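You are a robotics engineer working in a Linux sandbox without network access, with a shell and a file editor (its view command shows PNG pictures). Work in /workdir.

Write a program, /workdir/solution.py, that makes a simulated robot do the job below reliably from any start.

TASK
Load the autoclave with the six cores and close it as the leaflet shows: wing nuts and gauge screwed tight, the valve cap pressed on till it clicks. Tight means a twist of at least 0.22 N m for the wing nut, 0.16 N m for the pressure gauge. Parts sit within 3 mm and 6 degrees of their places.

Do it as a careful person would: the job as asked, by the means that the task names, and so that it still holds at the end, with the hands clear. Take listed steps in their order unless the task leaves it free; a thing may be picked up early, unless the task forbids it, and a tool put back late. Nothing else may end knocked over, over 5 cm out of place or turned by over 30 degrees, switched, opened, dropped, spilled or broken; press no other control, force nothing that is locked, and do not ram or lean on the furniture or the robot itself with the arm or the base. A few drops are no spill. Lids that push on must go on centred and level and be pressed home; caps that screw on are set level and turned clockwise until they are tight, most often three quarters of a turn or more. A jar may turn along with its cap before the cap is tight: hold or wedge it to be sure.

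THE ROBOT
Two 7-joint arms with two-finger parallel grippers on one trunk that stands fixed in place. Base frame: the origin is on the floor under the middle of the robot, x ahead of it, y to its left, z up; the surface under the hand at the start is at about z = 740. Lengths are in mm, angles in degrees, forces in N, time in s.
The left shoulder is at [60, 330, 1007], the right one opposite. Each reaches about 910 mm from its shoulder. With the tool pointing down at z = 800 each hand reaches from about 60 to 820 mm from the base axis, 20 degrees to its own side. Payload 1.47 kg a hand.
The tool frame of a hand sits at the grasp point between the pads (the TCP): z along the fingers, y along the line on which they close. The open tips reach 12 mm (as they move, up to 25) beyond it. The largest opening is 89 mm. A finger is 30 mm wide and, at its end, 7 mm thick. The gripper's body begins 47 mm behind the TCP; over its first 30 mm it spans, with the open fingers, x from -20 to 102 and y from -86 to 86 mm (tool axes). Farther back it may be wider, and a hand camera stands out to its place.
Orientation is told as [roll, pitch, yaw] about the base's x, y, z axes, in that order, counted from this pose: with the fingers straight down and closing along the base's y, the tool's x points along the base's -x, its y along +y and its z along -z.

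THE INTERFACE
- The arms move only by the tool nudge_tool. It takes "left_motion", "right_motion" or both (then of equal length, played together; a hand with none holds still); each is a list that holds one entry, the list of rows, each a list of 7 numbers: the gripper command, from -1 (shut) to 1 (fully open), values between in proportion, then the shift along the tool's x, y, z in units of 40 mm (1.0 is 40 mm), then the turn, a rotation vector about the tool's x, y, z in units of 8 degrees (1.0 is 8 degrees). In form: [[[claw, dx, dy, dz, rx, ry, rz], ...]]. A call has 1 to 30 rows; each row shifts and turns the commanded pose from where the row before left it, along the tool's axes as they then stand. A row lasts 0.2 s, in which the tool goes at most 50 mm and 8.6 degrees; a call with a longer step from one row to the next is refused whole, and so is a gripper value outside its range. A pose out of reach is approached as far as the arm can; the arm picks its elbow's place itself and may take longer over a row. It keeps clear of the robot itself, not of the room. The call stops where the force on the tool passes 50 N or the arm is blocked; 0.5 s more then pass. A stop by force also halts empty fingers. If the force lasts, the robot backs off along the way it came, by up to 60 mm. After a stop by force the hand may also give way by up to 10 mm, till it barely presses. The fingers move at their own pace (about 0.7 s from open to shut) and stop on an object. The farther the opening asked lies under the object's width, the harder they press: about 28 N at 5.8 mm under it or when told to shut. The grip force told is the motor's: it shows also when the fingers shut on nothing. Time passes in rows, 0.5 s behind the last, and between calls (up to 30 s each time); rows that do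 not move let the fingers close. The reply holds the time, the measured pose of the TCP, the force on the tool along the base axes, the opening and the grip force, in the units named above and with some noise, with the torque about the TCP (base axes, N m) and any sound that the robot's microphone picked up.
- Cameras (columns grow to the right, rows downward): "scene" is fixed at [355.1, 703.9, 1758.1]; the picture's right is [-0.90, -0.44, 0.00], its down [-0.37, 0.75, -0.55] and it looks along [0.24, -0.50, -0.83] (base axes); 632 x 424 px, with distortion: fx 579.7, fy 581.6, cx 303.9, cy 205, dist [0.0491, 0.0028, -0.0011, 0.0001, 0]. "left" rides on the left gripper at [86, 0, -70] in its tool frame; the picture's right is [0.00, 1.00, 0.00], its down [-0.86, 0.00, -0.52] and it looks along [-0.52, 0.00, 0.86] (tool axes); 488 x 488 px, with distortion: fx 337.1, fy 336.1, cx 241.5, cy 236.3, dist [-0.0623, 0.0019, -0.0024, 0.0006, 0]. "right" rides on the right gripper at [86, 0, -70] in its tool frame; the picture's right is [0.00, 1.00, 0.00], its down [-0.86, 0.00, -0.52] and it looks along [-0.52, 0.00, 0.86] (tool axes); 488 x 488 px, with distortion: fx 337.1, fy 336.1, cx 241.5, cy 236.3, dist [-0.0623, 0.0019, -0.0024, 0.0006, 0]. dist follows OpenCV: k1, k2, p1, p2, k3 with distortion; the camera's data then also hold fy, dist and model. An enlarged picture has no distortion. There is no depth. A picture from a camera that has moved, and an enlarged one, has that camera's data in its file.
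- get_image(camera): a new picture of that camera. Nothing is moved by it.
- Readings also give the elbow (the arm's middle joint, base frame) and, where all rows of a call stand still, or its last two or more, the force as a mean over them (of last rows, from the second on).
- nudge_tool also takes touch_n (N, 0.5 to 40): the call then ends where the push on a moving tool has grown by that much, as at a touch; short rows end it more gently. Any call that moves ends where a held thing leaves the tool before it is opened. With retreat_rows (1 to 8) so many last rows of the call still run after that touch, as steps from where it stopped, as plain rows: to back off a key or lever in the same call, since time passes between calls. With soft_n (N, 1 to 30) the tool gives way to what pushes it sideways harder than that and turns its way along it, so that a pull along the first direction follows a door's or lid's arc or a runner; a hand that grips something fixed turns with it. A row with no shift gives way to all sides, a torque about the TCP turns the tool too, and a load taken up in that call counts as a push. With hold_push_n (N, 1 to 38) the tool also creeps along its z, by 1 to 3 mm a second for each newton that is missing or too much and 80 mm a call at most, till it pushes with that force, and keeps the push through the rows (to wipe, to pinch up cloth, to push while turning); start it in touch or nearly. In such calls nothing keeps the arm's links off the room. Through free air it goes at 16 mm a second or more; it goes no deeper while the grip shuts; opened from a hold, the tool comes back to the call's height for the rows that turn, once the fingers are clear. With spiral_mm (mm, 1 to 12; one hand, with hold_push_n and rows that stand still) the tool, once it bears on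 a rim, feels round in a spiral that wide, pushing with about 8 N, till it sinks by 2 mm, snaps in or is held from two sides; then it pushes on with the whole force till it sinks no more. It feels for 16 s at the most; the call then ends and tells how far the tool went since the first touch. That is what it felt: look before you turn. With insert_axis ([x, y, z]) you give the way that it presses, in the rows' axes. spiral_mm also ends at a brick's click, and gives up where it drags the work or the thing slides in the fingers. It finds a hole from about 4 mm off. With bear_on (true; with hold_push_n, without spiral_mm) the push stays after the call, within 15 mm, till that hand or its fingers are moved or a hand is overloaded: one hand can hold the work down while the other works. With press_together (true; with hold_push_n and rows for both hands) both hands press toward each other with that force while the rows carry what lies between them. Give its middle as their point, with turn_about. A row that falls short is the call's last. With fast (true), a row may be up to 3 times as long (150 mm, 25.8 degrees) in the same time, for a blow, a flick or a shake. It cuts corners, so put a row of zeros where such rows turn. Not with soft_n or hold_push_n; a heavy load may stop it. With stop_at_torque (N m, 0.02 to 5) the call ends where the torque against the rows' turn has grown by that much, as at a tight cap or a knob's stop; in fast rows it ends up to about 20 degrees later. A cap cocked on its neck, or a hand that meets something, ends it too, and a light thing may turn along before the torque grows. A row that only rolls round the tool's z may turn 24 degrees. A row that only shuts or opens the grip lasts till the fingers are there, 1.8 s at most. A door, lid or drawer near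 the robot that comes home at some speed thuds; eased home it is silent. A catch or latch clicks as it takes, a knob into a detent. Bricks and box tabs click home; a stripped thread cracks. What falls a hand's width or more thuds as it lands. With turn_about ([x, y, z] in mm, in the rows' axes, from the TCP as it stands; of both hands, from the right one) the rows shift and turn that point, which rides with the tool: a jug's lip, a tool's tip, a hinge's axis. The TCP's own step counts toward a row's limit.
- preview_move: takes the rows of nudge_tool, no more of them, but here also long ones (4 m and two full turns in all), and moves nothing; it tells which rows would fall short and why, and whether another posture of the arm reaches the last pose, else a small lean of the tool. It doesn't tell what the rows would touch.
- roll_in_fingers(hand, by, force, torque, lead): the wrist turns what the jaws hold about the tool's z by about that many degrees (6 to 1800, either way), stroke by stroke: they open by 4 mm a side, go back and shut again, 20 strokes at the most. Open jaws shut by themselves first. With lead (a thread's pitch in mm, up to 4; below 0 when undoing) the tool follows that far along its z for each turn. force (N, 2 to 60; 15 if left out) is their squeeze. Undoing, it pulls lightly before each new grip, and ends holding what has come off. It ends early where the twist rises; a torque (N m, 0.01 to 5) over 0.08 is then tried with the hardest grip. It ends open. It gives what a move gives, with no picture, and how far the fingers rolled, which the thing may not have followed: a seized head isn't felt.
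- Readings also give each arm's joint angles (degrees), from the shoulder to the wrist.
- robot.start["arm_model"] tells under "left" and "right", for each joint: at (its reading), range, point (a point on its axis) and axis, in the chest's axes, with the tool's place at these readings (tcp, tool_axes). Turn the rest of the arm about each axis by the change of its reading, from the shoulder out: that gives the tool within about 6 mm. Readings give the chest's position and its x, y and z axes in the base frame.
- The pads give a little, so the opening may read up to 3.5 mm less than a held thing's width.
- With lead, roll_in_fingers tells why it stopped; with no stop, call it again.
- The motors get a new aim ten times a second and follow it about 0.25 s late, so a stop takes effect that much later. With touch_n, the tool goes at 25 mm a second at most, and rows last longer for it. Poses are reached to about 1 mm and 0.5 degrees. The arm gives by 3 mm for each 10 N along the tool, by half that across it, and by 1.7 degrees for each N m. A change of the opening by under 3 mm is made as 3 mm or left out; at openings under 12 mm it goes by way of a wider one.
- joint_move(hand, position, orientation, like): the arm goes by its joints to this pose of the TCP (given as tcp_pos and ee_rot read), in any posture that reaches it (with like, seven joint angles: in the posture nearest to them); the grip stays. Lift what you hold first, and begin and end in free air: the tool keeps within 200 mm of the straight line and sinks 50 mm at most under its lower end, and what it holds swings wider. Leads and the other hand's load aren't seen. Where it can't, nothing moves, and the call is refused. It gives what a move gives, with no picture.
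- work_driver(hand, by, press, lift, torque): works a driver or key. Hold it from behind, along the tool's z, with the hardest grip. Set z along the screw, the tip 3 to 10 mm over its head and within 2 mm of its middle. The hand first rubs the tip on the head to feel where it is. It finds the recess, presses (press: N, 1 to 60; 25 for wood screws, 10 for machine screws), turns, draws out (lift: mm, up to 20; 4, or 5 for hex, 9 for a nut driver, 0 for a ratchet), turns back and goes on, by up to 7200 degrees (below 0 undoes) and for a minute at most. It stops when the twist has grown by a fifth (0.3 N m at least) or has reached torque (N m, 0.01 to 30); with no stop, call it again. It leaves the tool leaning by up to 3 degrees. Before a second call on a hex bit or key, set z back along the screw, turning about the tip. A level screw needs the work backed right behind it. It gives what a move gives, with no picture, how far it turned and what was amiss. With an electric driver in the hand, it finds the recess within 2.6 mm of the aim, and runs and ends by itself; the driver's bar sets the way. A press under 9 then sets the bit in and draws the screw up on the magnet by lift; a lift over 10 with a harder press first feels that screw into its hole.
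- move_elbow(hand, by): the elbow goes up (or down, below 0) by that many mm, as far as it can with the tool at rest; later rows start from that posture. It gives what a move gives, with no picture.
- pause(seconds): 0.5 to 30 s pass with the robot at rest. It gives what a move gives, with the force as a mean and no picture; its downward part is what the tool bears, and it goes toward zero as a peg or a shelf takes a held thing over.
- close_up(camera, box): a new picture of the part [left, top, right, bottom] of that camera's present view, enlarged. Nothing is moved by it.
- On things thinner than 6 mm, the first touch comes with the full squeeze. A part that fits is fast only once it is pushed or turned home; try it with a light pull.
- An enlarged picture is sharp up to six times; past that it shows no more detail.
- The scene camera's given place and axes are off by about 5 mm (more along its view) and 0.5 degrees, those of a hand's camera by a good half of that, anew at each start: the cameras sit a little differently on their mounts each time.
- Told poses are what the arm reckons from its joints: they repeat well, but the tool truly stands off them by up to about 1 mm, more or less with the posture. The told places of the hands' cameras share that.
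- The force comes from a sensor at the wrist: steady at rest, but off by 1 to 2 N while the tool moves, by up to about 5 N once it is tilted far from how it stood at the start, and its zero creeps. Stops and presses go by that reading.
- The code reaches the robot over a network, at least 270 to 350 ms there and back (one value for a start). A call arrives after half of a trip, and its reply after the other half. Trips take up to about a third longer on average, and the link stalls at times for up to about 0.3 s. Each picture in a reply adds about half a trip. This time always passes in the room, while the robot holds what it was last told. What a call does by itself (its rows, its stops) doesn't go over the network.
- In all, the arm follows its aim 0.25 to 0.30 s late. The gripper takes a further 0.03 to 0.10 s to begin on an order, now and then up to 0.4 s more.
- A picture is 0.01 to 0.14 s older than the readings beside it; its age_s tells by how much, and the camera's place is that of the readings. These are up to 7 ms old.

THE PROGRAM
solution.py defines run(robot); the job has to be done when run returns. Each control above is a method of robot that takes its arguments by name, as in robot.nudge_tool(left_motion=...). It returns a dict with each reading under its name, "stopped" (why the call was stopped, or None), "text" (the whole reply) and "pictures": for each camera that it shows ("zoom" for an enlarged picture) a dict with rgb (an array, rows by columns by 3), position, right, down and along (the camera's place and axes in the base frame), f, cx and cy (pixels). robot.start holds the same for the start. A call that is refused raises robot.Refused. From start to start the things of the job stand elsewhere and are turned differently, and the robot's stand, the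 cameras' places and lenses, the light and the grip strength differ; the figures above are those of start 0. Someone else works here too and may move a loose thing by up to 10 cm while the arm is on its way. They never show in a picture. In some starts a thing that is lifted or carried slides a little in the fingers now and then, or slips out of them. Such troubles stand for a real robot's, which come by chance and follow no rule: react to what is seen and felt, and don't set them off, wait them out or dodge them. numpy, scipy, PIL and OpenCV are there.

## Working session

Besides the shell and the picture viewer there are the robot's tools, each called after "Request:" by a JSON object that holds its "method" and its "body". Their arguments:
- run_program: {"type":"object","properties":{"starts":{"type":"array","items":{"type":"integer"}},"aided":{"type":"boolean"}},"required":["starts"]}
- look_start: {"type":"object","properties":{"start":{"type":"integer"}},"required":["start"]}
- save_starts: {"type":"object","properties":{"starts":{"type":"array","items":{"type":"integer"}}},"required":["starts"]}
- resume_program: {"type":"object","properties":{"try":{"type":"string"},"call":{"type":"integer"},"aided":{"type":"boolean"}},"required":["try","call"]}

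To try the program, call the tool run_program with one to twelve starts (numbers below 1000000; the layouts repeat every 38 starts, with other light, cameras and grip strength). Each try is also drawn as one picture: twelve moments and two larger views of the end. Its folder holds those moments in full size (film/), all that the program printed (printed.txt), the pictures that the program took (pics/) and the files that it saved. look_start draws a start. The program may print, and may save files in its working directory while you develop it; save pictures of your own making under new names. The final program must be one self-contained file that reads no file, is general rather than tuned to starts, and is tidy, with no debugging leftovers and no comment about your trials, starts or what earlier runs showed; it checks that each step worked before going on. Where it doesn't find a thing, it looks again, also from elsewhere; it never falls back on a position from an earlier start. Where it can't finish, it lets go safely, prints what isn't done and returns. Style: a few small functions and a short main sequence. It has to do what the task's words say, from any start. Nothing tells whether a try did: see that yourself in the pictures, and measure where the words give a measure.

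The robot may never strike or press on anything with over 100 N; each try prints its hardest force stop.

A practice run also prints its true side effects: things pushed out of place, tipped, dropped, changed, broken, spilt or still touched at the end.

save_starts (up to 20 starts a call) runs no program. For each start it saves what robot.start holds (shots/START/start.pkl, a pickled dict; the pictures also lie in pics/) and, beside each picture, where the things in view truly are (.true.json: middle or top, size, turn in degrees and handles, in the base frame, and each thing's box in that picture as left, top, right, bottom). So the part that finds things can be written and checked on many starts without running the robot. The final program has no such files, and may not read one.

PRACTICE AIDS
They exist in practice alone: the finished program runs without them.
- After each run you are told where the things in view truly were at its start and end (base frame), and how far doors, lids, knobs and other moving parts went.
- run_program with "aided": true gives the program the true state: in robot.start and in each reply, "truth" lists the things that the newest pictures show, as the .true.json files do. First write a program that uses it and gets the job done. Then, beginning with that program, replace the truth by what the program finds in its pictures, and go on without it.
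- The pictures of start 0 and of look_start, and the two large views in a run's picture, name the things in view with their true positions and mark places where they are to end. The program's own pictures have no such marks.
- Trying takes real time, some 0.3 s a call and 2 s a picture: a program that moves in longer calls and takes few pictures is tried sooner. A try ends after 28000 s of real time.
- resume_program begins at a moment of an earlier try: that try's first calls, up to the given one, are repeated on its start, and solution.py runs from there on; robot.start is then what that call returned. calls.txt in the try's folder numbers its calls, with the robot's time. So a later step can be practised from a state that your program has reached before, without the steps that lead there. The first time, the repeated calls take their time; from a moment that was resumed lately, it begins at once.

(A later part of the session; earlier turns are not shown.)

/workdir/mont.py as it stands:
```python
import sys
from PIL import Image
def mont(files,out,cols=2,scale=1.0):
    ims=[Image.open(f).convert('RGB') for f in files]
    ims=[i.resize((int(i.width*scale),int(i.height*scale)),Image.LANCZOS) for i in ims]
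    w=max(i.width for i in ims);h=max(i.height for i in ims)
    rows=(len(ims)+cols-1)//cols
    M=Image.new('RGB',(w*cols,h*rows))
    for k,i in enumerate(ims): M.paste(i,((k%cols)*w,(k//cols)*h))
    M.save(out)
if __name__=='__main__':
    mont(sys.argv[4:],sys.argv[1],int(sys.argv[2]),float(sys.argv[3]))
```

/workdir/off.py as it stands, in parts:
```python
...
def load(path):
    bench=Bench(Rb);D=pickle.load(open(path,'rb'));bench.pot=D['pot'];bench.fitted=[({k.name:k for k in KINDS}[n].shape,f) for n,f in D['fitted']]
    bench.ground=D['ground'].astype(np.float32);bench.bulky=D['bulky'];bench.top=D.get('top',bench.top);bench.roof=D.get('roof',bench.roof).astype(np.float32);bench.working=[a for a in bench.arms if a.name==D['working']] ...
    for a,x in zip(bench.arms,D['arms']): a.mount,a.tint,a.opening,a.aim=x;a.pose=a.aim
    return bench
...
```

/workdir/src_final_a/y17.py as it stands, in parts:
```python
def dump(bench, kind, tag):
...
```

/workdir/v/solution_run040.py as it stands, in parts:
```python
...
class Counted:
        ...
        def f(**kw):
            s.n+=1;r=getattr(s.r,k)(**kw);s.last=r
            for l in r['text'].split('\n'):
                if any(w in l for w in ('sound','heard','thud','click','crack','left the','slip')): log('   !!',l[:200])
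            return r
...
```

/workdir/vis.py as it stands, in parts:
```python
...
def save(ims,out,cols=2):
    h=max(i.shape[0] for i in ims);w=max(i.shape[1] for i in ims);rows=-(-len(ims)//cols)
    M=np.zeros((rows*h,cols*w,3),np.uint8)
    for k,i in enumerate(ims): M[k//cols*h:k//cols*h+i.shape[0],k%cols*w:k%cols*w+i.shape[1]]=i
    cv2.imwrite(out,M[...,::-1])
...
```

View /workdir/v/a.png

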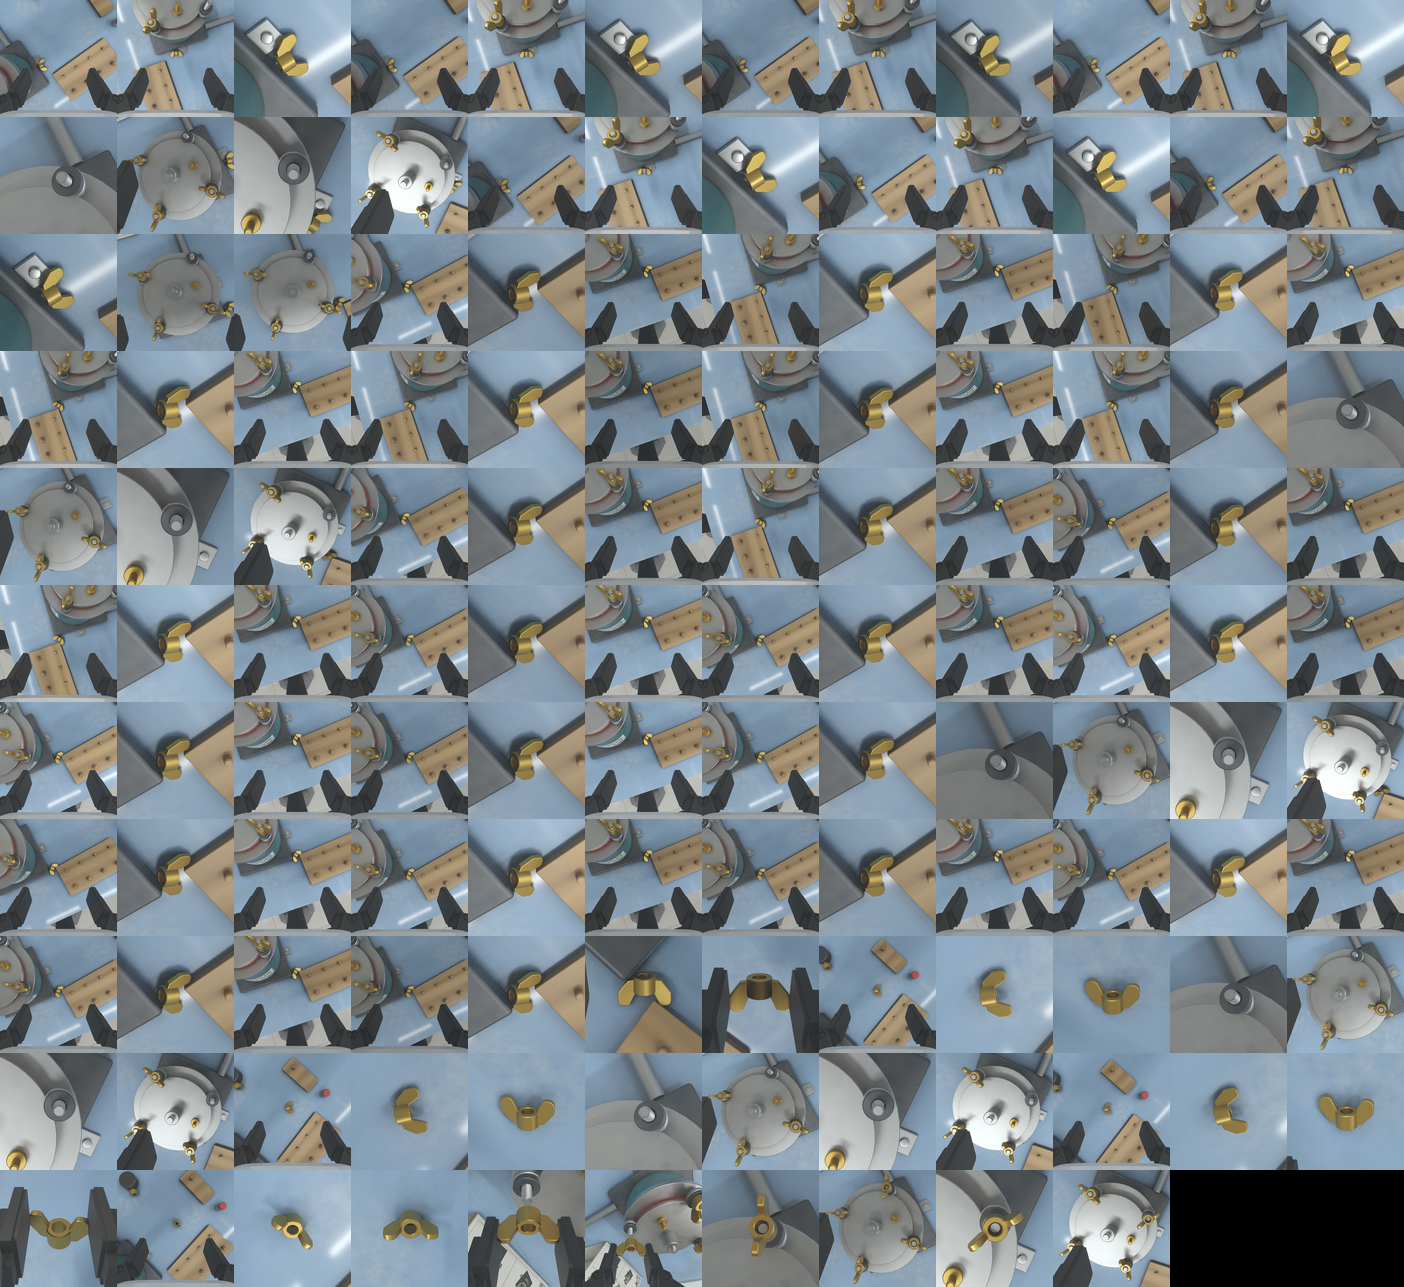

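Request:
{"method": "run_program", "body": {"starts": [295,306,310,314,318,322,326,330,334,338,340]}}

```text
start 295: the program ran to its end; ended at 3224 s after 1408 calls; force stops 0; side effects: none; picture: runs/068_start295/film.png
truly, at the start (base frame, mm): lower carrier middle [549.0, 427.0, 779.0], turned 92.0 degrees; core shelf middle [511.0, 170.0, 754.0], turned 134.0 degrees; concrete core middle [399.0, 347.0, 752.0], turned -168.0 degrees; concrete core middle [518.0, 286.0, 752.0], turned -174.0 degrees; concrete core middle [403.0, 255.0, 752.0], turned 55.0 degrees; concrete core middle [456.0, 356.0, 752.0], turned 33.0 degrees; concrete core middle [423.0, -18.0, 752.0], turned 149.0 degrees; concrete core middle [607.0, 295.0, 752.0], turned 15.0 degrees; red seal middle [719.0, 310.0, 744.0], turned -75.0 degrees; autoclave lid middle [770.0, -162.0, 760.0], turned 124.0 degrees; thick washer middle [473.0, -181.0, 757.0], turned -90.0 degrees; thick washer middle [473.0, -231.0, 757.0], turned -90.0 degrees; thick washer middle [473.0, -281.0, 757.0], turned -90.0 degrees; thick washer middle [474.0, -331.0, 757.0], turned -90.0 degrees; wing nut middle [715.0, 25.0, 748.0], turned -170.0 degrees; wing nut middle [423.0, -107.0, 748.0], turned 123.0 degrees
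truly, at the end (base frame, mm): lower carrier middle [598.0, 10.0, 799.0], turned 150.0 degrees; core shelf middle [598.0, 9.0, 808.0], turned 152.0 degrees; concrete core middle [584.0, 35.0, 776.0], turned 98.0 degrees; concrete core middle [584.0, 33.0, 810.0], turned 106.0 degrees; concrete core middle [626.0, 10.0, 810.0], turned 171.0 degrees; concrete core middle [626.0, 9.0, 776.0], turned -77.0 degrees; concrete core middle [583.0, -13.0, 776.0], turned 7.0 degrees; concrete core middle [585.0, -16.0, 810.0], turned 51.0 degrees; red seal middle [599.0, 10.0, 844.0], turned 131.0 degrees; autoclave lid middle [597.0, 9.0, 868.0], turned -90.0 degrees; thick washer middle [550.0, 56.0, 856.0], turned -13.0 degrees; thick washer middle [644.0, 57.0, 856.0], turned 121.0 degrees; thick washer middle [552.0, -38.0, 856.0], turned -8.0 degrees; thick washer middle [644.0, -37.0, 856.0], turned -172.0 degrees; wing nut middle [645.0, -37.0, 870.0], turned 53.0 degrees; wing nut middle [551.0, -37.0, 870.0], turned -7.0 degrees
The wing nut is tight at 0.41 N m.
The wing nut is tight at 0.49 N m.
The wing nut is tight at 0.41 N m.
The wing nut is tight at 0.51 N m.
The gauge is tight at 0.51 N m.
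The autoclave is loaded and closed.

start 306: the program ran to its end; ended at 2994 s after 1426 calls; force stops 0; side effects: none; picture: runs/068_start306/film.png
truly, at the start (base frame, mm): lower carrier middle [596.0, 151.0, 779.0], turned -146.0 degrees; core shelf middle [356.0, 168.0, 754.0], turned 64.0 degrees; concrete core middle [463.0, 391.0, 752.0], turned 59.0 degrees; concrete core middle [473.0, 214.0, 752.0], turned 146.0 degrees; concrete core middle [383.0, -19.0, 752.0], turned 167.0 degrees; concrete core middle [378.0, 406.0, 752.0], turned 138.0 degrees; concrete core middle [444.0, 499.0, 752.0], turned 161.0 degrees; concrete core middle [387.0, 340.0, 752.0], turned 52.0 degrees; red seal middle [588.0, 337.0, 744.0], turned 45.0 degrees; autoclave lid middle [720.0, -217.0, 760.0], turned -86.0 degrees; thick washer middle [349.0, -211.0, 757.0], turned -88.0 degrees; thick washer middle [351.0, -261.0, 757.0], turned -88.0 degrees; thick washer middle [352.0, -311.0, 757.0], turned -88.0 degrees; thick washer middle [354.0, -361.0, 757.0], turned -88.0 degrees; wing nut middle [464.0, -118.0, 748.0], turned 138.0 degrees; wing nut middle [560.0, -250.0, 748.0], turned -58.0 degrees
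truly, at the end (base frame, mm): lower carrier middle [498.0, 10.0, 799.0], turned 150.0 degrees; core shelf middle [498.0, 11.0, 808.0], turned 148.0 degrees; concrete core middle [484.0, 34.0, 776.0], turned -50.0 degrees; concrete core middle [485.0, 36.0, 810.0], turned 58.0 degrees; concrete core middle [482.0, -13.0, 810.0], turned 38.0 degrees; concrete core middle [527.0, 10.0, 810.0], turned -131.0 degrees; concrete core middle [526.0, 11.0, 776.0], turned 58.0 degrees; concrete core middle [484.0, -13.0, 776.0], turned -172.0 degrees; red seal middle [498.0, 9.0, 844.0], turned 85.0 degrees; autoclave lid middle [497.0, 10.0, 868.0], turned -90.0 degrees; thick washer middle [450.0, 56.0, 856.0], turned 19.0 degrees; thick washer middle [544.0, -37.0, 856.0], turned -135.0 degrees; thick washer middle [452.0, -38.0, 856.0], turned 176.0 degrees; thick washer middle [544.0, 57.0, 856.0], turned -114.0 degrees; wing nut middle [545.0, 57.0, 870.0], turned -62.0 degrees; wing nut middle [545.0, -37.0, 870.0], turned -132.0 degrees
The wing nut is tight at 0.43 N m.
The wing nut is tight at 0.60 N m.
The wing nut is tight at 0.42 N m.
The wing nut is tight at 0.42 N m.
The gauge is tight at 0.52 N m.
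The autoclave is loaded and closed.

start 310: the program ran to its end; ended at 2806 s after 1294 calls; force stops 0; side effects: none; picture: runs/068_start310/film.png
truly, at the start (base frame, mm): lower carrier middle [652.0, 170.0, 779.0], turned 163.0 degrees; core shelf middle [451.0, 35.0, 754.0], turned -55.0 degrees; concrete core middle [484.0, 147.0, 752.0], turned 72.0 degrees; concrete core middle [536.0, 251.0, 752.0], turned -20.0 degrees; concrete core middle [425.0, 175.0, 752.0], turned -101.0 degrees; concrete core middle [800.0, 79.0, 752.0], turned 149.0 degrees; concrete core middle [777.0, 16.0, 752.0], turned 67.0 degrees; concrete core middle [438.0, 278.0, 752.0], turned 142.0 degrees; red seal middle [677.0, 333.0, 744.0], turned 151.0 degrees; autoclave lid middle [721.0, -256.0, 760.0], turned 16.0 degrees; thick washer middle [450.0, -198.0, 757.0], turned -76.0 degrees; thick washer middle [462.0, -247.0, 757.0], turned -76.0 degrees; thick washer middle [474.0, -295.0, 757.0], turned -76.0 degrees; thick washer middle [486.0, -344.0, 757.0], turned -76.0 degrees; wing nut middle [404.0, -224.0, 748.0], turned 84.0 degrees; wing nut middle [394.0, -416.0, 748.0], turned -58.0 degrees
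truly, at the end (base frame, mm): lower carrier middle [597.0, -41.0, 799.0], turned -90.0 degrees; core shelf middle [598.0, -41.0, 808.0], turned -90.0 degrees; concrete core middle [582.0, -17.0, 776.0], turned 148.0 degrees; concrete core middle [625.0, -42.0, 810.0], turned -57.0 degrees; concrete core middle [626.0, -41.0, 776.0], turned -120.0 degrees; concrete core middle [583.0, -65.0, 776.0], turned -172.0 degrees; concrete core middle [584.0, -66.0, 810.0], turned -29.0 degrees; concrete core middle [584.0, -18.0, 810.0], turned -17.0 degrees; red seal middle [598.0, -39.0, 844.0], turned 8.0 degrees; autoclave lid middle [598.0, -40.0, 868.0], turned -90.0 degrees; thick washer middle [644.0, 7.0, 856.0], turned -103.0 degrees; thick washer middle [645.0, -86.0, 856.0], turned 179.0 degrees; thick washer middle [551.0, 6.0, 856.0], turned 52.0 degrees; thick washer middle [551.0, -88.0, 856.0], turned -24.0 degrees; wing nut middle [551.0, 7.0, 870.0], turned -166.0 degrees; wing nut middle [645.0, 7.0, 870.0], turned 157.0 degrees
The wing nut is tight at 0.43 N m.
The wing nut is tight at 0.40 N m.
The wing nut is tight at 0.42 N m.
The wing nut is tight at 0.41 N m.
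The gauge is tight at 0.50 N m.
The autoclave is loaded and closed.

start 314: the program ran to its end; ended at 2907 s after 1360 calls; force stops 0; side effects: none; picture: runs/068_start314/film.png
truly, at the start (base frame, mm): lower carrier middle [617.0, 144.0, 779.0], turned -80.0 degrees; core shelf middle [391.0, 71.0, 754.0], turned 27.0 degrees; concrete core middle [715.0, 109.0, 752.0], turned -154.0 degrees; concrete core middle [334.0, 321.0, 752.0], turned -122.0 degrees; concrete core middle [615.0, 280.0, 752.0], turned 122.0 degrees; concrete core middle [681.0, 288.0, 752.0], turned -122.0 degrees; concrete core middle [721.0, 182.0, 752.0], turned -179.0 degrees; concrete core middle [496.0, 319.0, 752.0], turned -82.0 degrees; red seal middle [398.0, 216.0, 744.0], turned -81.0 degrees; autoclave lid middle [583.0, -249.0, 760.0], turned 179.0 degrees; thick washer middle [369.0, -249.0, 757.0], turned -69.0 degrees; thick washer middle [386.0, -296.0, 757.0], turned -69.0 degrees; thick washer middle [404.0, -343.0, 757.0], turned -69.0 degrees; thick washer middle [421.0, -390.0, 757.0], turned -69.0 degrees; wing nut middle [416.0, -463.0, 748.0], turned 164.0 degrees; wing nut middle [489.0, -413.0, 748.0], turned -84.0 degrees
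truly, at the end (base frame, mm): lower carrier middle [550.0, -40.0, 799.0], turned -90.0 degrees; core shelf middle [550.0, -40.0, 808.0], turned 32.0 degrees; concrete core middle [535.0, -63.0, 776.0], turned 66.0 degrees; concrete core middle [579.0, -40.0, 776.0], turned 132.0 degrees; concrete core middle [538.0, -64.0, 810.0], turned -100.0 degrees; concrete core middle [578.0, -39.0, 810.0], turned -148.0 degrees; concrete core middle [536.0, -16.0, 776.0], turned -99.0 degrees; concrete core middle [535.0, -16.0, 810.0], turned -164.0 degrees; red seal middle [549.0, -41.0, 844.0], turned 73.0 degrees; autoclave lid middle [548.0, -40.0, 868.0], turned -90.0 degrees; thick washer middle [502.0, -88.0, 856.0], turned 26.0 degrees; thick washer middle [595.0, -87.0, 856.0], turned -105.0 degrees; thick washer middle [501.0, 7.0, 856.0], turned 13.0 degrees; thick washer middle [594.0, 7.0, 856.0], turned -103.0 degrees; wing nut middle [501.0, -87.0, 870.0], turned 92.0 degrees; wing nut middle [595.0, 7.0, 870.0], turned -14.0 degrees
The wing nut is tight at 0.44 N m.
The wing nut is tight at 0.57 N m.
The wing nut is tight at 0.44 N m.
The wing nut is tight at 0.40 N m.
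The gauge is tight at 0.47 N m.
The autoclave is loaded and closed.

start 318: the program ran to its end; ended at 2920 s after 1355 calls; force stops 0; side effects: none; picture: runs/068_start318/film.png
truly, at the start (base frame, mm): lower carrier middle [697.0, 87.0, 779.0], turned 179.0 degrees; core shelf middle [517.0, 230.0, 754.0], turned 115.0 degrees; concrete core middle [473.0, 128.0, 752.0], turned 179.0 degrees; concrete core middle [484.0, 40.0, 752.0], turned -148.0 degrees; concrete core middle [601.0, 60.0, 752.0], turned -142.0 degrees; concrete core middle [421.0, 106.0, 752.0], turned 61.0 degrees; concrete core middle [439.0, -26.0, 752.0], turned -81.0 degrees; concrete core middle [734.0, 379.0, 752.0], turned 167.0 degrees; red seal middle [676.0, 237.0, 744.0], turned -167.0 degrees; autoclave lid middle [796.0, -282.0, 760.0], turned -101.0 degrees; thick washer middle [480.0, -312.0, 757.0], turned -99.0 degrees; thick washer middle [472.0, -361.0, 757.0], turned -99.0 degrees; thick washer middle [465.0, -411.0, 757.0], turned -99.0 degrees; thick washer middle [457.0, -460.0, 757.0], turned -99.0 degrees; wing nut middle [377.0, -180.0, 748.0], turned 7.0 degrees; wing nut middle [427.0, -406.0, 748.0], turned -70.0 degrees
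truly, at the end (base frame, mm): lower carrier middle [598.0, -91.0, 799.0], turned 30.0 degrees; core shelf middle [599.0, -91.0, 808.0], turned -91.0 degrees; concrete core middle [584.0, -67.0, 776.0], turned -99.0 degrees; concrete core middle [585.0, -67.0, 810.0], turned -138.0 degrees; concrete core middle [627.0, -91.0, 776.0], turned -63.0 degrees; concrete core middle [626.0, -91.0, 810.0], turned 31.0 degrees; concrete core middle [583.0, -115.0, 776.0], turned 133.0 degrees; concrete core middle [584.0, -115.0, 810.0], turned 21.0 degrees; red seal middle [598.0, -89.0, 844.0], turned 96.0 degrees; autoclave lid middle [599.0, -90.0, 868.0], turned -90.0 degrees; thick washer middle [645.0, -137.0, 856.0], turned 152.0 degrees; thick washer middle [551.0, -137.0, 856.0], turned -126.0 degrees; thick washer middle [645.0, -43.0, 856.0], turned 44.0 degrees; thick washer middle [552.0, -43.0, 856.0], turned -65.0 degrees; wing nut middle [645.0, -43.0, 870.0], turned 177.0 degrees; wing nut middle [551.0, -137.0, 870.0], turned 164.0 degrees
The wing nut is tight at 0.43 N m.
The wing nut is tight at 0.45 N m.
The wing nut is tight at 0.47 N m.
The wing nut is tight at 0.42 N m.
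The gauge is tight at 0.57 N m.
The autoclave is loaded and closed.

start 322: the program ran to its end; ended at 3331 s after 1585 calls; force stops 0; side effects: none; picture: runs/068_start322/film.png
truly, at the start (base frame, mm): lower carrier middle [744.0, 271.0, 779.0], turned 16.0 degrees; core shelf middle [578.0, 346.0, 754.0], turned -128.0 degrees; concrete core middle [471.0, 136.0, 752.0], turned -179.0 degrees; concrete core middle [504.0, 236.0, 752.0], turned 90.0 degrees; concrete core middle [667.0, 522.0, 752.0], turned 25.0 degrees; concrete core middle [533.0, 469.0, 752.0], turned -147.0 degrees; concrete core middle [741.0, 538.0, 752.0], turned 153.0 degrees; concrete core middle [459.0, 470.0, 752.0], turned -105.0 degrees; red seal middle [750.0, 425.0, 744.0], turned -91.0 degrees; autoclave lid middle [753.0, -138.0, 760.0], turned 83.0 degrees; thick washer middle [536.0, -31.0, 757.0], turned -82.0 degrees; thick washer middle [543.0, -80.0, 757.0], turned -82.0 degrees; thick washer middle [550.0, -130.0, 757.0], turned -82.0 degrees; thick washer middle [557.0, -179.0, 757.0], turned -82.0 degrees; wing nut middle [451.0, -54.0, 748.0], turned 76.0 degrees; wing nut middle [791.0, -314.0, 748.0], turned -35.0 degrees
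truly, at the end (base frame, mm): lower carrier middle [648.0, 111.0, 799.0], turned 30.0 degrees; core shelf middle [649.0, 111.0, 808.0], turned -90.0 degrees; concrete core middle [677.0, 111.0, 776.0], turned -43.0 degrees; concrete core middle [634.0, 136.0, 810.0], turned 6.0 degrees; concrete core middle [635.0, 87.0, 776.0], turned -127.0 degrees; concrete core middle [676.0, 111.0, 810.0], turned -170.0 degrees; concrete core middle [635.0, 87.0, 810.0], turned 19.0 degrees; concrete core middle [633.0, 135.0, 776.0], turned -103.0 degrees; red seal middle [648.0, 109.0, 844.0], turned -68.0 degrees; autoclave lid middle [649.0, 110.0, 868.0], turned -90.0 degrees; thick washer middle [694.0, 157.0, 856.0], turned 61.0 degrees; thick washer middle [601.0, 156.0, 856.0], turned -21.0 degrees; thick washer middle [695.0, 63.0, 856.0], turned -167.0 degrees; thick washer middle [602.0, 63.0, 856.0], turned -33.0 degrees; wing nut middle [601.0, 157.0, 869.0], turned 162.0 degrees; wing nut middle [695.0, 157.0, 870.0], turned 130.0 degrees
The wing nut is tight at 0.40 N m.
The wing nut is tight at 0.42 N m.
The wing nut is tight at 0.51 N m.
The wing nut is tight at 0.49 N m.
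The gauge is tight at 0.50 N m.
The autoclave is loaded and closed.

start 326: the program ran to its end; ended at 3621 s after 1602 calls; force stops 0; side effects: none; picture: runs/068_start326/film.png
truly, at the start (base frame, mm): lower carrier middle [557.0, 183.0, 779.0], turned 102.0 degrees; core shelf middle [709.0, -10.0, 754.0], turned -169.0 degrees; concrete core middle [423.0, 307.0, 752.0], turned -123.0 degrees; concrete core middle [398.0, 185.0, 752.0], turned -22.0 degrees; concrete core middle [341.0, 259.0, 752.0], turned 103.0 degrees; concrete core middle [480.0, 72.0, 752.0], turned 163.0 degrees; concrete core middle [391.0, 53.0, 752.0], turned 63.0 degrees; concrete core middle [453.0, 191.0, 752.0], turned 31.0 degrees; red seal middle [555.0, 384.0, 744.0], turned 154.0 degrees; autoclave lid middle [587.0, -246.0, 760.0], turned -5.0 degrees; thick washer middle [413.0, -234.0, 757.0], turned -90.0 degrees; thick washer middle [413.0, -284.0, 757.0], turned -90.0 degrees; thick washer middle [413.0, -334.0, 757.0], turned -90.0 degrees; thick washer middle [413.0, -384.0, 757.0], turned -90.0 degrees; wing nut middle [457.0, -371.0, 756.0], turned 64.0 degrees; wing nut middle [418.0, -188.0, 748.0], turned -36.0 degrees
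truly, at the end (base frame, mm): lower carrier middle [549.0, -40.0, 799.0], turned 150.0 degrees; core shelf middle [549.0, -40.0, 808.0], turned 151.0 degrees; concrete core middle [535.0, -66.0, 810.0], turned 172.0 degrees; concrete core middle [577.0, -39.0, 776.0], turned -48.0 degrees; concrete core middle [535.0, -16.0, 810.0], turned 176.0 degrees; concrete core middle [534.0, -15.0, 776.0], turned -55.0 degrees; concrete core middle [578.0, -40.0, 810.0], turned 28.0 degrees; concrete core middle [534.0, -64.0, 776.0], turned 168.0 degrees; red seal middle [548.0, -41.0, 844.0], turned -165.0 degrees; autoclave lid middle [548.0, -40.0, 868.0], turned -90.0 degrees; thick washer middle [501.0, 6.0, 856.0], turned -44.0 degrees; thick washer middle [594.0, 7.0, 856.0], turned -65.0 degrees; thick washer middle [501.0, -88.0, 856.0], turned -141.0 degrees; thick washer middle [595.0, -86.0, 856.0], turned -157.0 degrees; wing nut middle [595.0, -87.0, 869.0], turned 41.0 degrees; wing nut middle [595.0, 7.0, 869.0], turned -12.0 degrees
The wing nut is tight at 0.43 N m.
The wing nut is tight at 0.60 N m.
The wing nut is tight at 0.40 N m.
The wing nut is tight at 0.40 N m.
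The gauge is tight at 0.57 N m.
The autoclave is loaded and closed.

start 330: the program ran to its end; ended at 3293 s after 1462 calls; force stops 0; side effects: none; picture: runs/068_start330/film.png
truly, at the start (base frame, mm): lower carrier middle [772.0, 123.0, 779.0], turned 116.0 degrees; core shelf middle [490.0, 82.0, 754.0], turned 33.0 degrees; concrete core middle [623.0, 231.0, 752.0], turned -139.0 degrees; concrete core middle [680.0, 284.0, 752.0], turned 165.0 degrees; concrete core middle [505.0, -25.0, 752.0], turned -143.0 degrees; concrete core middle [627.0, 332.0, 752.0], turned 148.0 degrees; concrete core middle [650.0, 109.0, 752.0], turned 45.0 degrees; concrete core middle [547.0, 209.0, 752.0], turned 100.0 degrees; red seal middle [777.0, 281.0, 744.0], turned 91.0 degrees; autoclave lid middle [702.0, -256.0, 760.0], turned 143.0 degrees; thick washer middle [503.0, -200.0, 757.0], turned -92.0 degrees; thick washer middle [501.0, -250.0, 757.0], turned -92.0 degrees; thick washer middle [500.0, -300.0, 757.0], turned -92.0 degrees; thick washer middle [498.0, -350.0, 757.0], turned -92.0 degrees; wing nut middle [802.0, -51.0, 748.0], turned -96.0 degrees; wing nut middle [439.0, -224.0, 748.0], turned -137.0 degrees
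truly, at the end (base frame, mm): lower carrier middle [649.0, -40.0, 799.0], turned 30.0 degrees; core shelf middle [650.0, -39.0, 808.0], turned 31.0 degrees; concrete core middle [678.0, -39.0, 810.0], turned -166.0 degrees; concrete core middle [637.0, -64.0, 810.0], turned 140.0 degrees; concrete core middle [634.0, -16.0, 810.0], turned 64.0 degrees; concrete core middle [635.0, -64.0, 776.0], turned 7.0 degrees; concrete core middle [678.0, -39.0, 776.0], turned -56.0 degrees; concrete core middle [635.0, -15.0, 776.0], turned -177.0 degrees; red seal middle [647.0, -39.0, 844.0], turned 131.0 degrees; autoclave lid middle [648.0, -41.0, 868.0], turned -90.0 degrees; thick washer middle [694.0, 8.0, 856.0], turned 146.0 degrees; thick washer middle [601.0, 6.0, 856.0], turned -135.0 degrees; thick washer middle [602.0, -87.0, 856.0], turned -7.0 degrees; thick washer middle [695.0, -86.0, 856.0], turned 135.0 degrees; wing nut middle [601.0, -87.0, 870.0], turned 135.0 degrees; wing nut middle [695.0, 7.0, 870.0], turned 153.0 degrees
The wing nut is tight at 0.40 N m.
The wing nut is tight at 0.42 N m.
The wing nut is tight at 0.40 N m.
The wing nut is tight at 0.42 N m.
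The gauge is tight at 0.54 N m.
The autoclave is loaded and closed.

start 334: the program ran to its end; ended at 3094 s after 1439 calls; force stops 0; side effects: none; picture: runs/068_start334/film.png
truly, at the start (base frame, mm): lower carrier middle [446.0, 256.0, 779.0], turned -13.0 degrees; core shelf middle [355.0, 86.0, 754.0], turned 15.0 degrees; concrete core middle [347.0, -20.0, 752.0], turned -64.0 degrees; concrete core middle [412.0, 372.0, 752.0], turned -69.0 degrees; concrete core middle [649.0, 159.0, 752.0], turned -59.0 degrees; concrete core middle [417.0, 471.0, 752.0], turned -64.0 degrees; concrete core middle [341.0, 472.0, 752.0], turned 162.0 degrees; concrete core middle [463.0, 146.0, 752.0], turned -142.0 degrees; red seal middle [531.0, 412.0, 744.0], turned -5.0 degrees; autoclave lid middle [728.0, -144.0, 760.0], turned 112.0 degrees; thick washer middle [318.0, -192.0, 757.0], turned -90.0 degrees; thick washer middle [318.0, -242.0, 757.0], turned -90.0 degrees; thick washer middle [319.0, -292.0, 757.0], turned -90.0 degrees; thick washer middle [319.0, -342.0, 757.0], turned -90.0 degrees; wing nut middle [570.0, -413.0, 748.0], turned -68.0 degrees; wing nut middle [455.0, -240.0, 748.0], turned 48.0 degrees
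truly, at the end (base frame, mm): lower carrier middle [498.0, 11.0, 799.0], turned 30.0 degrees; core shelf middle [499.0, 11.0, 808.0], turned 29.0 degrees; concrete core middle [484.0, -13.0, 810.0], turned 171.0 degrees; concrete core middle [485.0, -13.0, 776.0], turned 66.0 degrees; concrete core middle [527.0, 11.0, 776.0], turned -90.0 degrees; concrete core middle [484.0, 36.0, 810.0], turned -129.0 degrees; concrete core middle [527.0, 11.0, 810.0], turned 30.0 degrees; concrete core middle [485.0, 35.0, 776.0], turned 48.0 degrees; red seal middle [499.0, 9.0, 844.0], turned 43.0 degrees; autoclave lid middle [498.0, 10.0, 868.0], turned -90.0 degrees; thick washer middle [544.0, 57.0, 856.0], turned -22.0 degrees; thick washer middle [451.0, -37.0, 856.0], turned -160.0 degrees; thick washer middle [452.0, 56.0, 856.0], turned 67.0 degrees; thick washer middle [544.0, -37.0, 856.0], turned -90.0 degrees; wing nut middle [451.0, -37.0, 870.0], turned -141.0 degrees; wing nut middle [545.0, 57.0, 870.0], turned 90.0 degrees
The wing nut is tight at 0.49 N m.
The wing nut is tight at 0.40 N m.
The wing nut is tight at 0.41 N m.
The wing nut is tight at 0.40 N m.
The gauge is tight at 0.54 N m.
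The autoclave is loaded and closed.

start 338: the program ran to its end; ended at 3052 s after 1448 calls; force stops 0; side effects: none; picture: runs/068_start338/film.png
truly, at the start (base frame, mm): lower carrier middle [695.0, 177.0, 779.0], turned -142.0 degrees; core shelf middle [480.0, -35.0, 754.0], turned -97.0 degrees; concrete core middle [542.0, 226.0, 752.0], turned -13.0 degrees; concrete core middle [525.0, 292.0, 752.0], turned 132.0 degrees; concrete core middle [578.0, 173.0, 752.0], turned 144.0 degrees; concrete core middle [443.0, 264.0, 752.0], turned -67.0 degrees; concrete core middle [490.0, 434.0, 752.0], turned 170.0 degrees; concrete core middle [527.0, 107.0, 752.0], turned -101.0 degrees; red seal middle [669.0, 389.0, 744.0], turned -6.0 degrees; autoclave lid middle [728.0, -168.0, 760.0], turned 80.0 degrees; thick washer middle [480.0, -135.0, 757.0], turned -90.0 degrees; thick washer middle [480.0, -185.0, 757.0], turned -90.0 degrees; thick washer middle [479.0, -235.0, 757.0], turned -90.0 degrees; thick washer middle [479.0, -285.0, 757.0], turned -90.0 degrees; wing nut middle [851.0, -77.0, 748.0], turned 123.0 degrees; wing nut middle [743.0, -295.0, 748.0], turned 12.0 degrees
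truly, at the end (base frame, mm): lower carrier middle [648.0, 10.0, 799.0], turned -90.0 degrees; core shelf middle [648.0, 10.0, 808.0], turned -90.0 degrees; concrete core middle [676.0, 10.0, 810.0], turned -47.0 degrees; concrete core middle [635.0, -14.0, 810.0], turned -23.0 degrees; concrete core middle [635.0, 35.0, 776.0], turned -133.0 degrees; concrete core middle [634.0, 35.0, 810.0], turned 133.0 degrees; concrete core middle [676.0, 11.0, 776.0], turned 61.0 degrees; concrete core middle [633.0, -14.0, 776.0], turned 110.0 degrees; red seal middle [649.0, 10.0, 844.0], turned -147.0 degrees; autoclave lid middle [647.0, 10.0, 868.0], turned -90.0 degrees; thick washer middle [695.0, -36.0, 856.0], turned -104.0 degrees; thick washer middle [601.0, 56.0, 856.0], turned -136.0 degrees; thick washer middle [694.0, 57.0, 856.0], turned 92.0 degrees; thick washer middle [602.0, -37.0, 856.0], turned 118.0 degrees; wing nut middle [695.0, 57.0, 869.0], turned -87.0 degrees; wing nut middle [601.0, -37.0, 870.0], turned -26.0 degrees
The wing nut is tight at 0.40 N m.
The wing nut is tight at 0.47 N m.
The wing nut is tight at 0.43 N m.
The wing nut is tight at 0.41 N m.
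The gauge is tight at 0.57 N m.
The autoclave is loaded and closed.

start 340: the program ran to its end; ended at 3035 s after 1409 calls; force stops 0; side effects: none; picture: runs/068_start340/film.png
truly, at the start (base frame, mm): lower carrier middle [680.0, 235.0, 779.0], turned 2.0 degrees; core shelf middle [541.0, 165.0, 754.0], turned -162.0 degrees; concrete core middle [639.0, 372.0, 752.0], turned -30.0 degrees; concrete core middle [531.0, 377.0, 752.0], turned -78.0 degrees; concrete core middle [537.0, 310.0, 752.0], turned -146.0 degrees; concrete core middle [789.0, 180.0, 752.0], turned 66.0 degrees; concrete core middle [447.0, 200.0, 752.0], turned -51.0 degrees; concrete core middle [466.0, 409.0, 752.0], turned -106.0 degrees; red seal middle [769.0, 390.0, 744.0], turned -56.0 degrees; autoclave lid middle [698.0, -210.0, 760.0], turned -90.0 degrees; thick washer middle [473.0, -117.0, 757.0], turned -94.0 degrees; thick washer middle [470.0, -167.0, 757.0], turned -94.0 degrees; thick washer middle [466.0, -217.0, 757.0], turned -94.0 degrees; thick washer middle [463.0, -267.0, 757.0], turned -94.0 degrees; wing nut middle [505.0, 31.0, 748.0], turned -159.0 degrees; wing nut middle [641.0, -110.0, 748.0], turned -64.0 degrees
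truly, at the end (base frame, mm): lower carrier middle [649.0, 10.0, 799.0], turned 30.0 degrees; core shelf middle [649.0, 10.0, 808.0], turned 31.0 degrees; concrete core middle [676.0, 10.0, 776.0], turned -134.0 degrees; concrete core middle [634.0, 35.0, 810.0], turned -163.0 degrees; concrete core middle [635.0, -14.0, 810.0], turned -112.0 degrees; concrete core middle [677.0, 12.0, 810.0], turned 36.0 degrees; concrete core middle [635.0, 36.0, 776.0], turned 36.0 degrees; concrete core middle [634.0, -14.0, 776.0], turned 39.0 degrees; red seal middle [648.0, 11.0, 844.0], turned -18.0 degrees; autoclave lid middle [647.0, 10.0, 868.0], turned -90.0 degrees; thick washer middle [695.0, -37.0, 856.0], turned -100.0 degrees; thick washer middle [602.0, -37.0, 856.0], turned -109.0 degrees; thick washer middle [695.0, 57.0, 856.0], turned -44.0 degrees; thick washer middle [600.0, 56.0, 856.0], turned -14.0 degrees; wing nut middle [601.0, -37.0, 870.0], turned -82.0 degrees; wing nut middle [695.0, -37.0, 870.0], turned -56.0 degrees
The wing nut is tight at 0.41 N m.
The wing nut is tight at 0.48 N m.
The wing nut is tight at 0.41 N m.
The wing nut is tight at 0.43 N m.
The gauge is tight at 0.46 N m.
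The autoclave is loaded and closed.
```

```bash
cd /workdir; cmp solution.py final_b.py && cmp solution.py runs/068_start340/solution.py && echo same; rm -rf src_final_b; cp -r src src_final_b; python3 - <<'E'
import os,json
from mont import mont
last=[];import pickle;A={}
for s in (295,306,310,314,318,322,326,330,334,338,340):
    d=f'runs/068_start{s}'
    calls=[(int(l.split()[0]),float(l.split()[1])) for l in open(d+'/calls.txt') if 'close_up' in l]
    pics=sorted(int(f.split('_')[0]) for f in os.listdir(d+'/pics') if f.endswith('_zoom.png'))
    last.append(f'{d}/pics/{pics[-1]}_zoom.png')
    ch=[]
    for i in range(len(calls)-1):
        if calls[i+1][0]==calls[i][0]+1:
            j=json.load(open(f'{d}/pics/{pics[i]}_zoom.json'))
            if 170<j['cy']<320: ch.append((calls[i][1],pics[i]))
    pairs=[];i=0
    while i<len(ch)-1:
        if ch[i+1][0]-ch[i][0]<25: pairs.append(ch[i+1]);i+=2
        else: i+=1
    A[s]=pairs;print(s,len(pairs))
pickle.dump(A,open('checks068.pkl','wb'))
mont(last,'v/a.png',4,0.66)
E
```

```text
same
295 20
306 20
310 21
314 20
318 21
322 22
326 24
330 21
334 25
338 20
340 21
```

View /workdir/v/a.png

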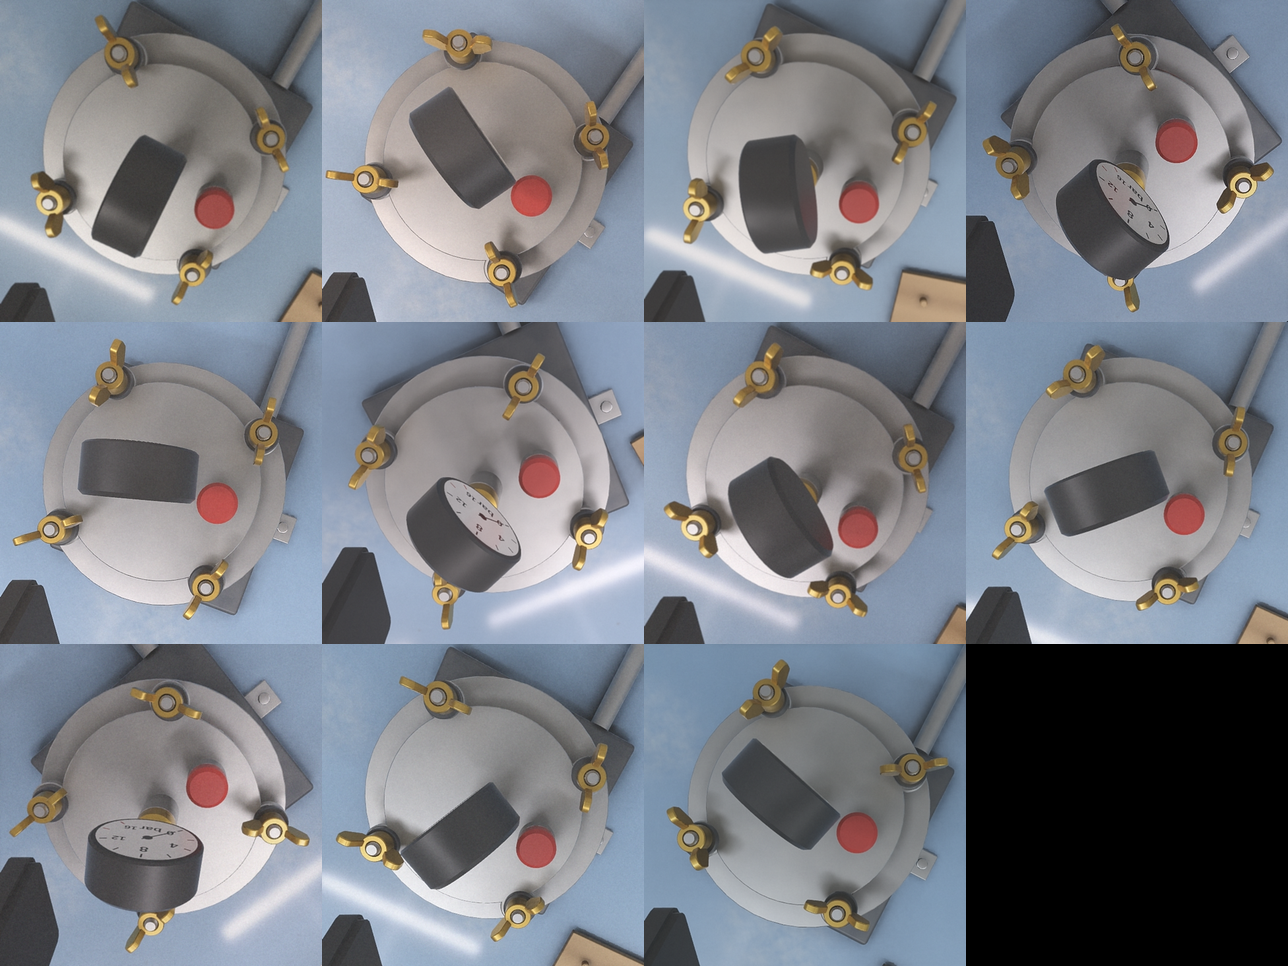

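```bash
cd /workdir; python3 - <<'E'
import pickle
from PIL import Image,ImageDraw
A=pickle.load(open('checks068.pkl','rb'))
S=[s for s in A if len(A[s])>20];w=104
M=Image.new('RGB',(13*w,2*len(S)*w))
for r,s in enumerate(S):
    for k,(t,p) in enumerate(A[s]):
        im=Image.open(f'runs/068_start{s}/pics/{p}_zoom.png').convert('RGB').resize((w,w),Image.LANCZOS)
        ImageDraw.Draw(im).text((2,1),f'{s} {p}',fill=(255,255,0))
        M.paste(im,((k%13)*w,(2*r+k//13)*w))
M.save('v/a.png')
E
```

```text
(no output)
```

View /workdir/v/a.png

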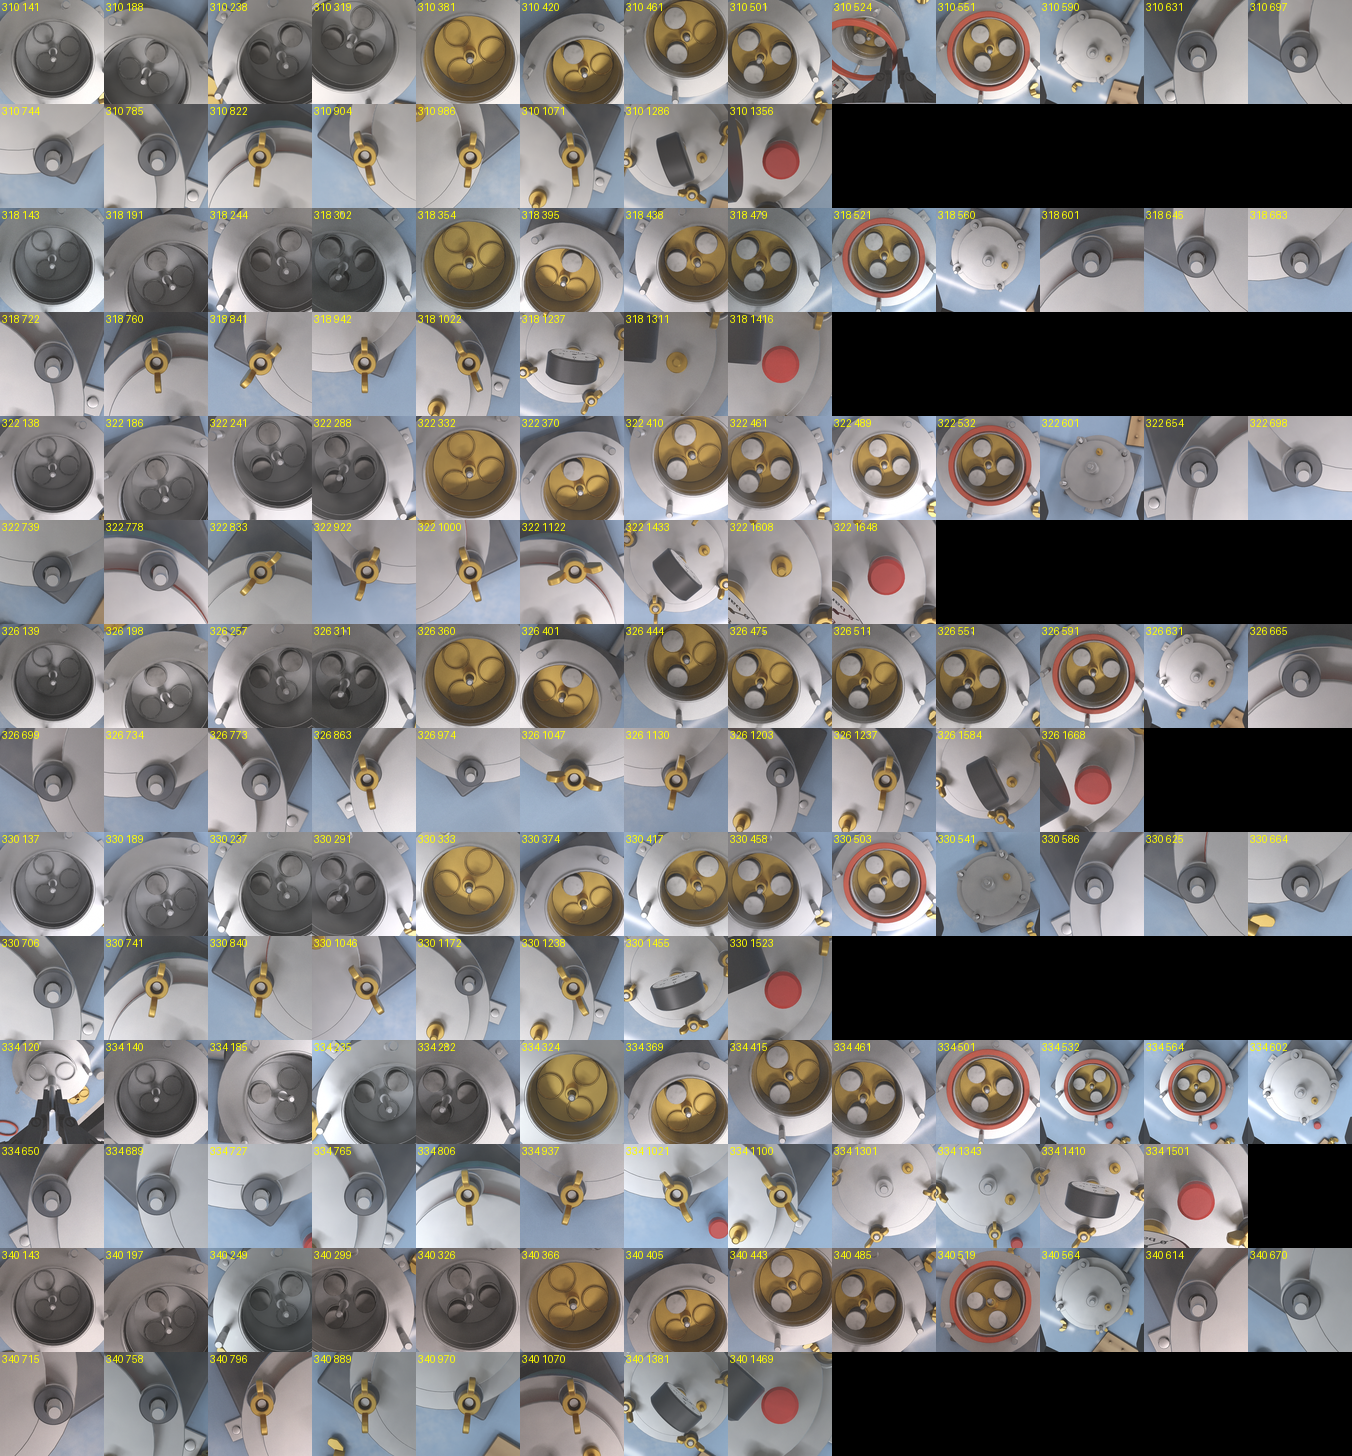

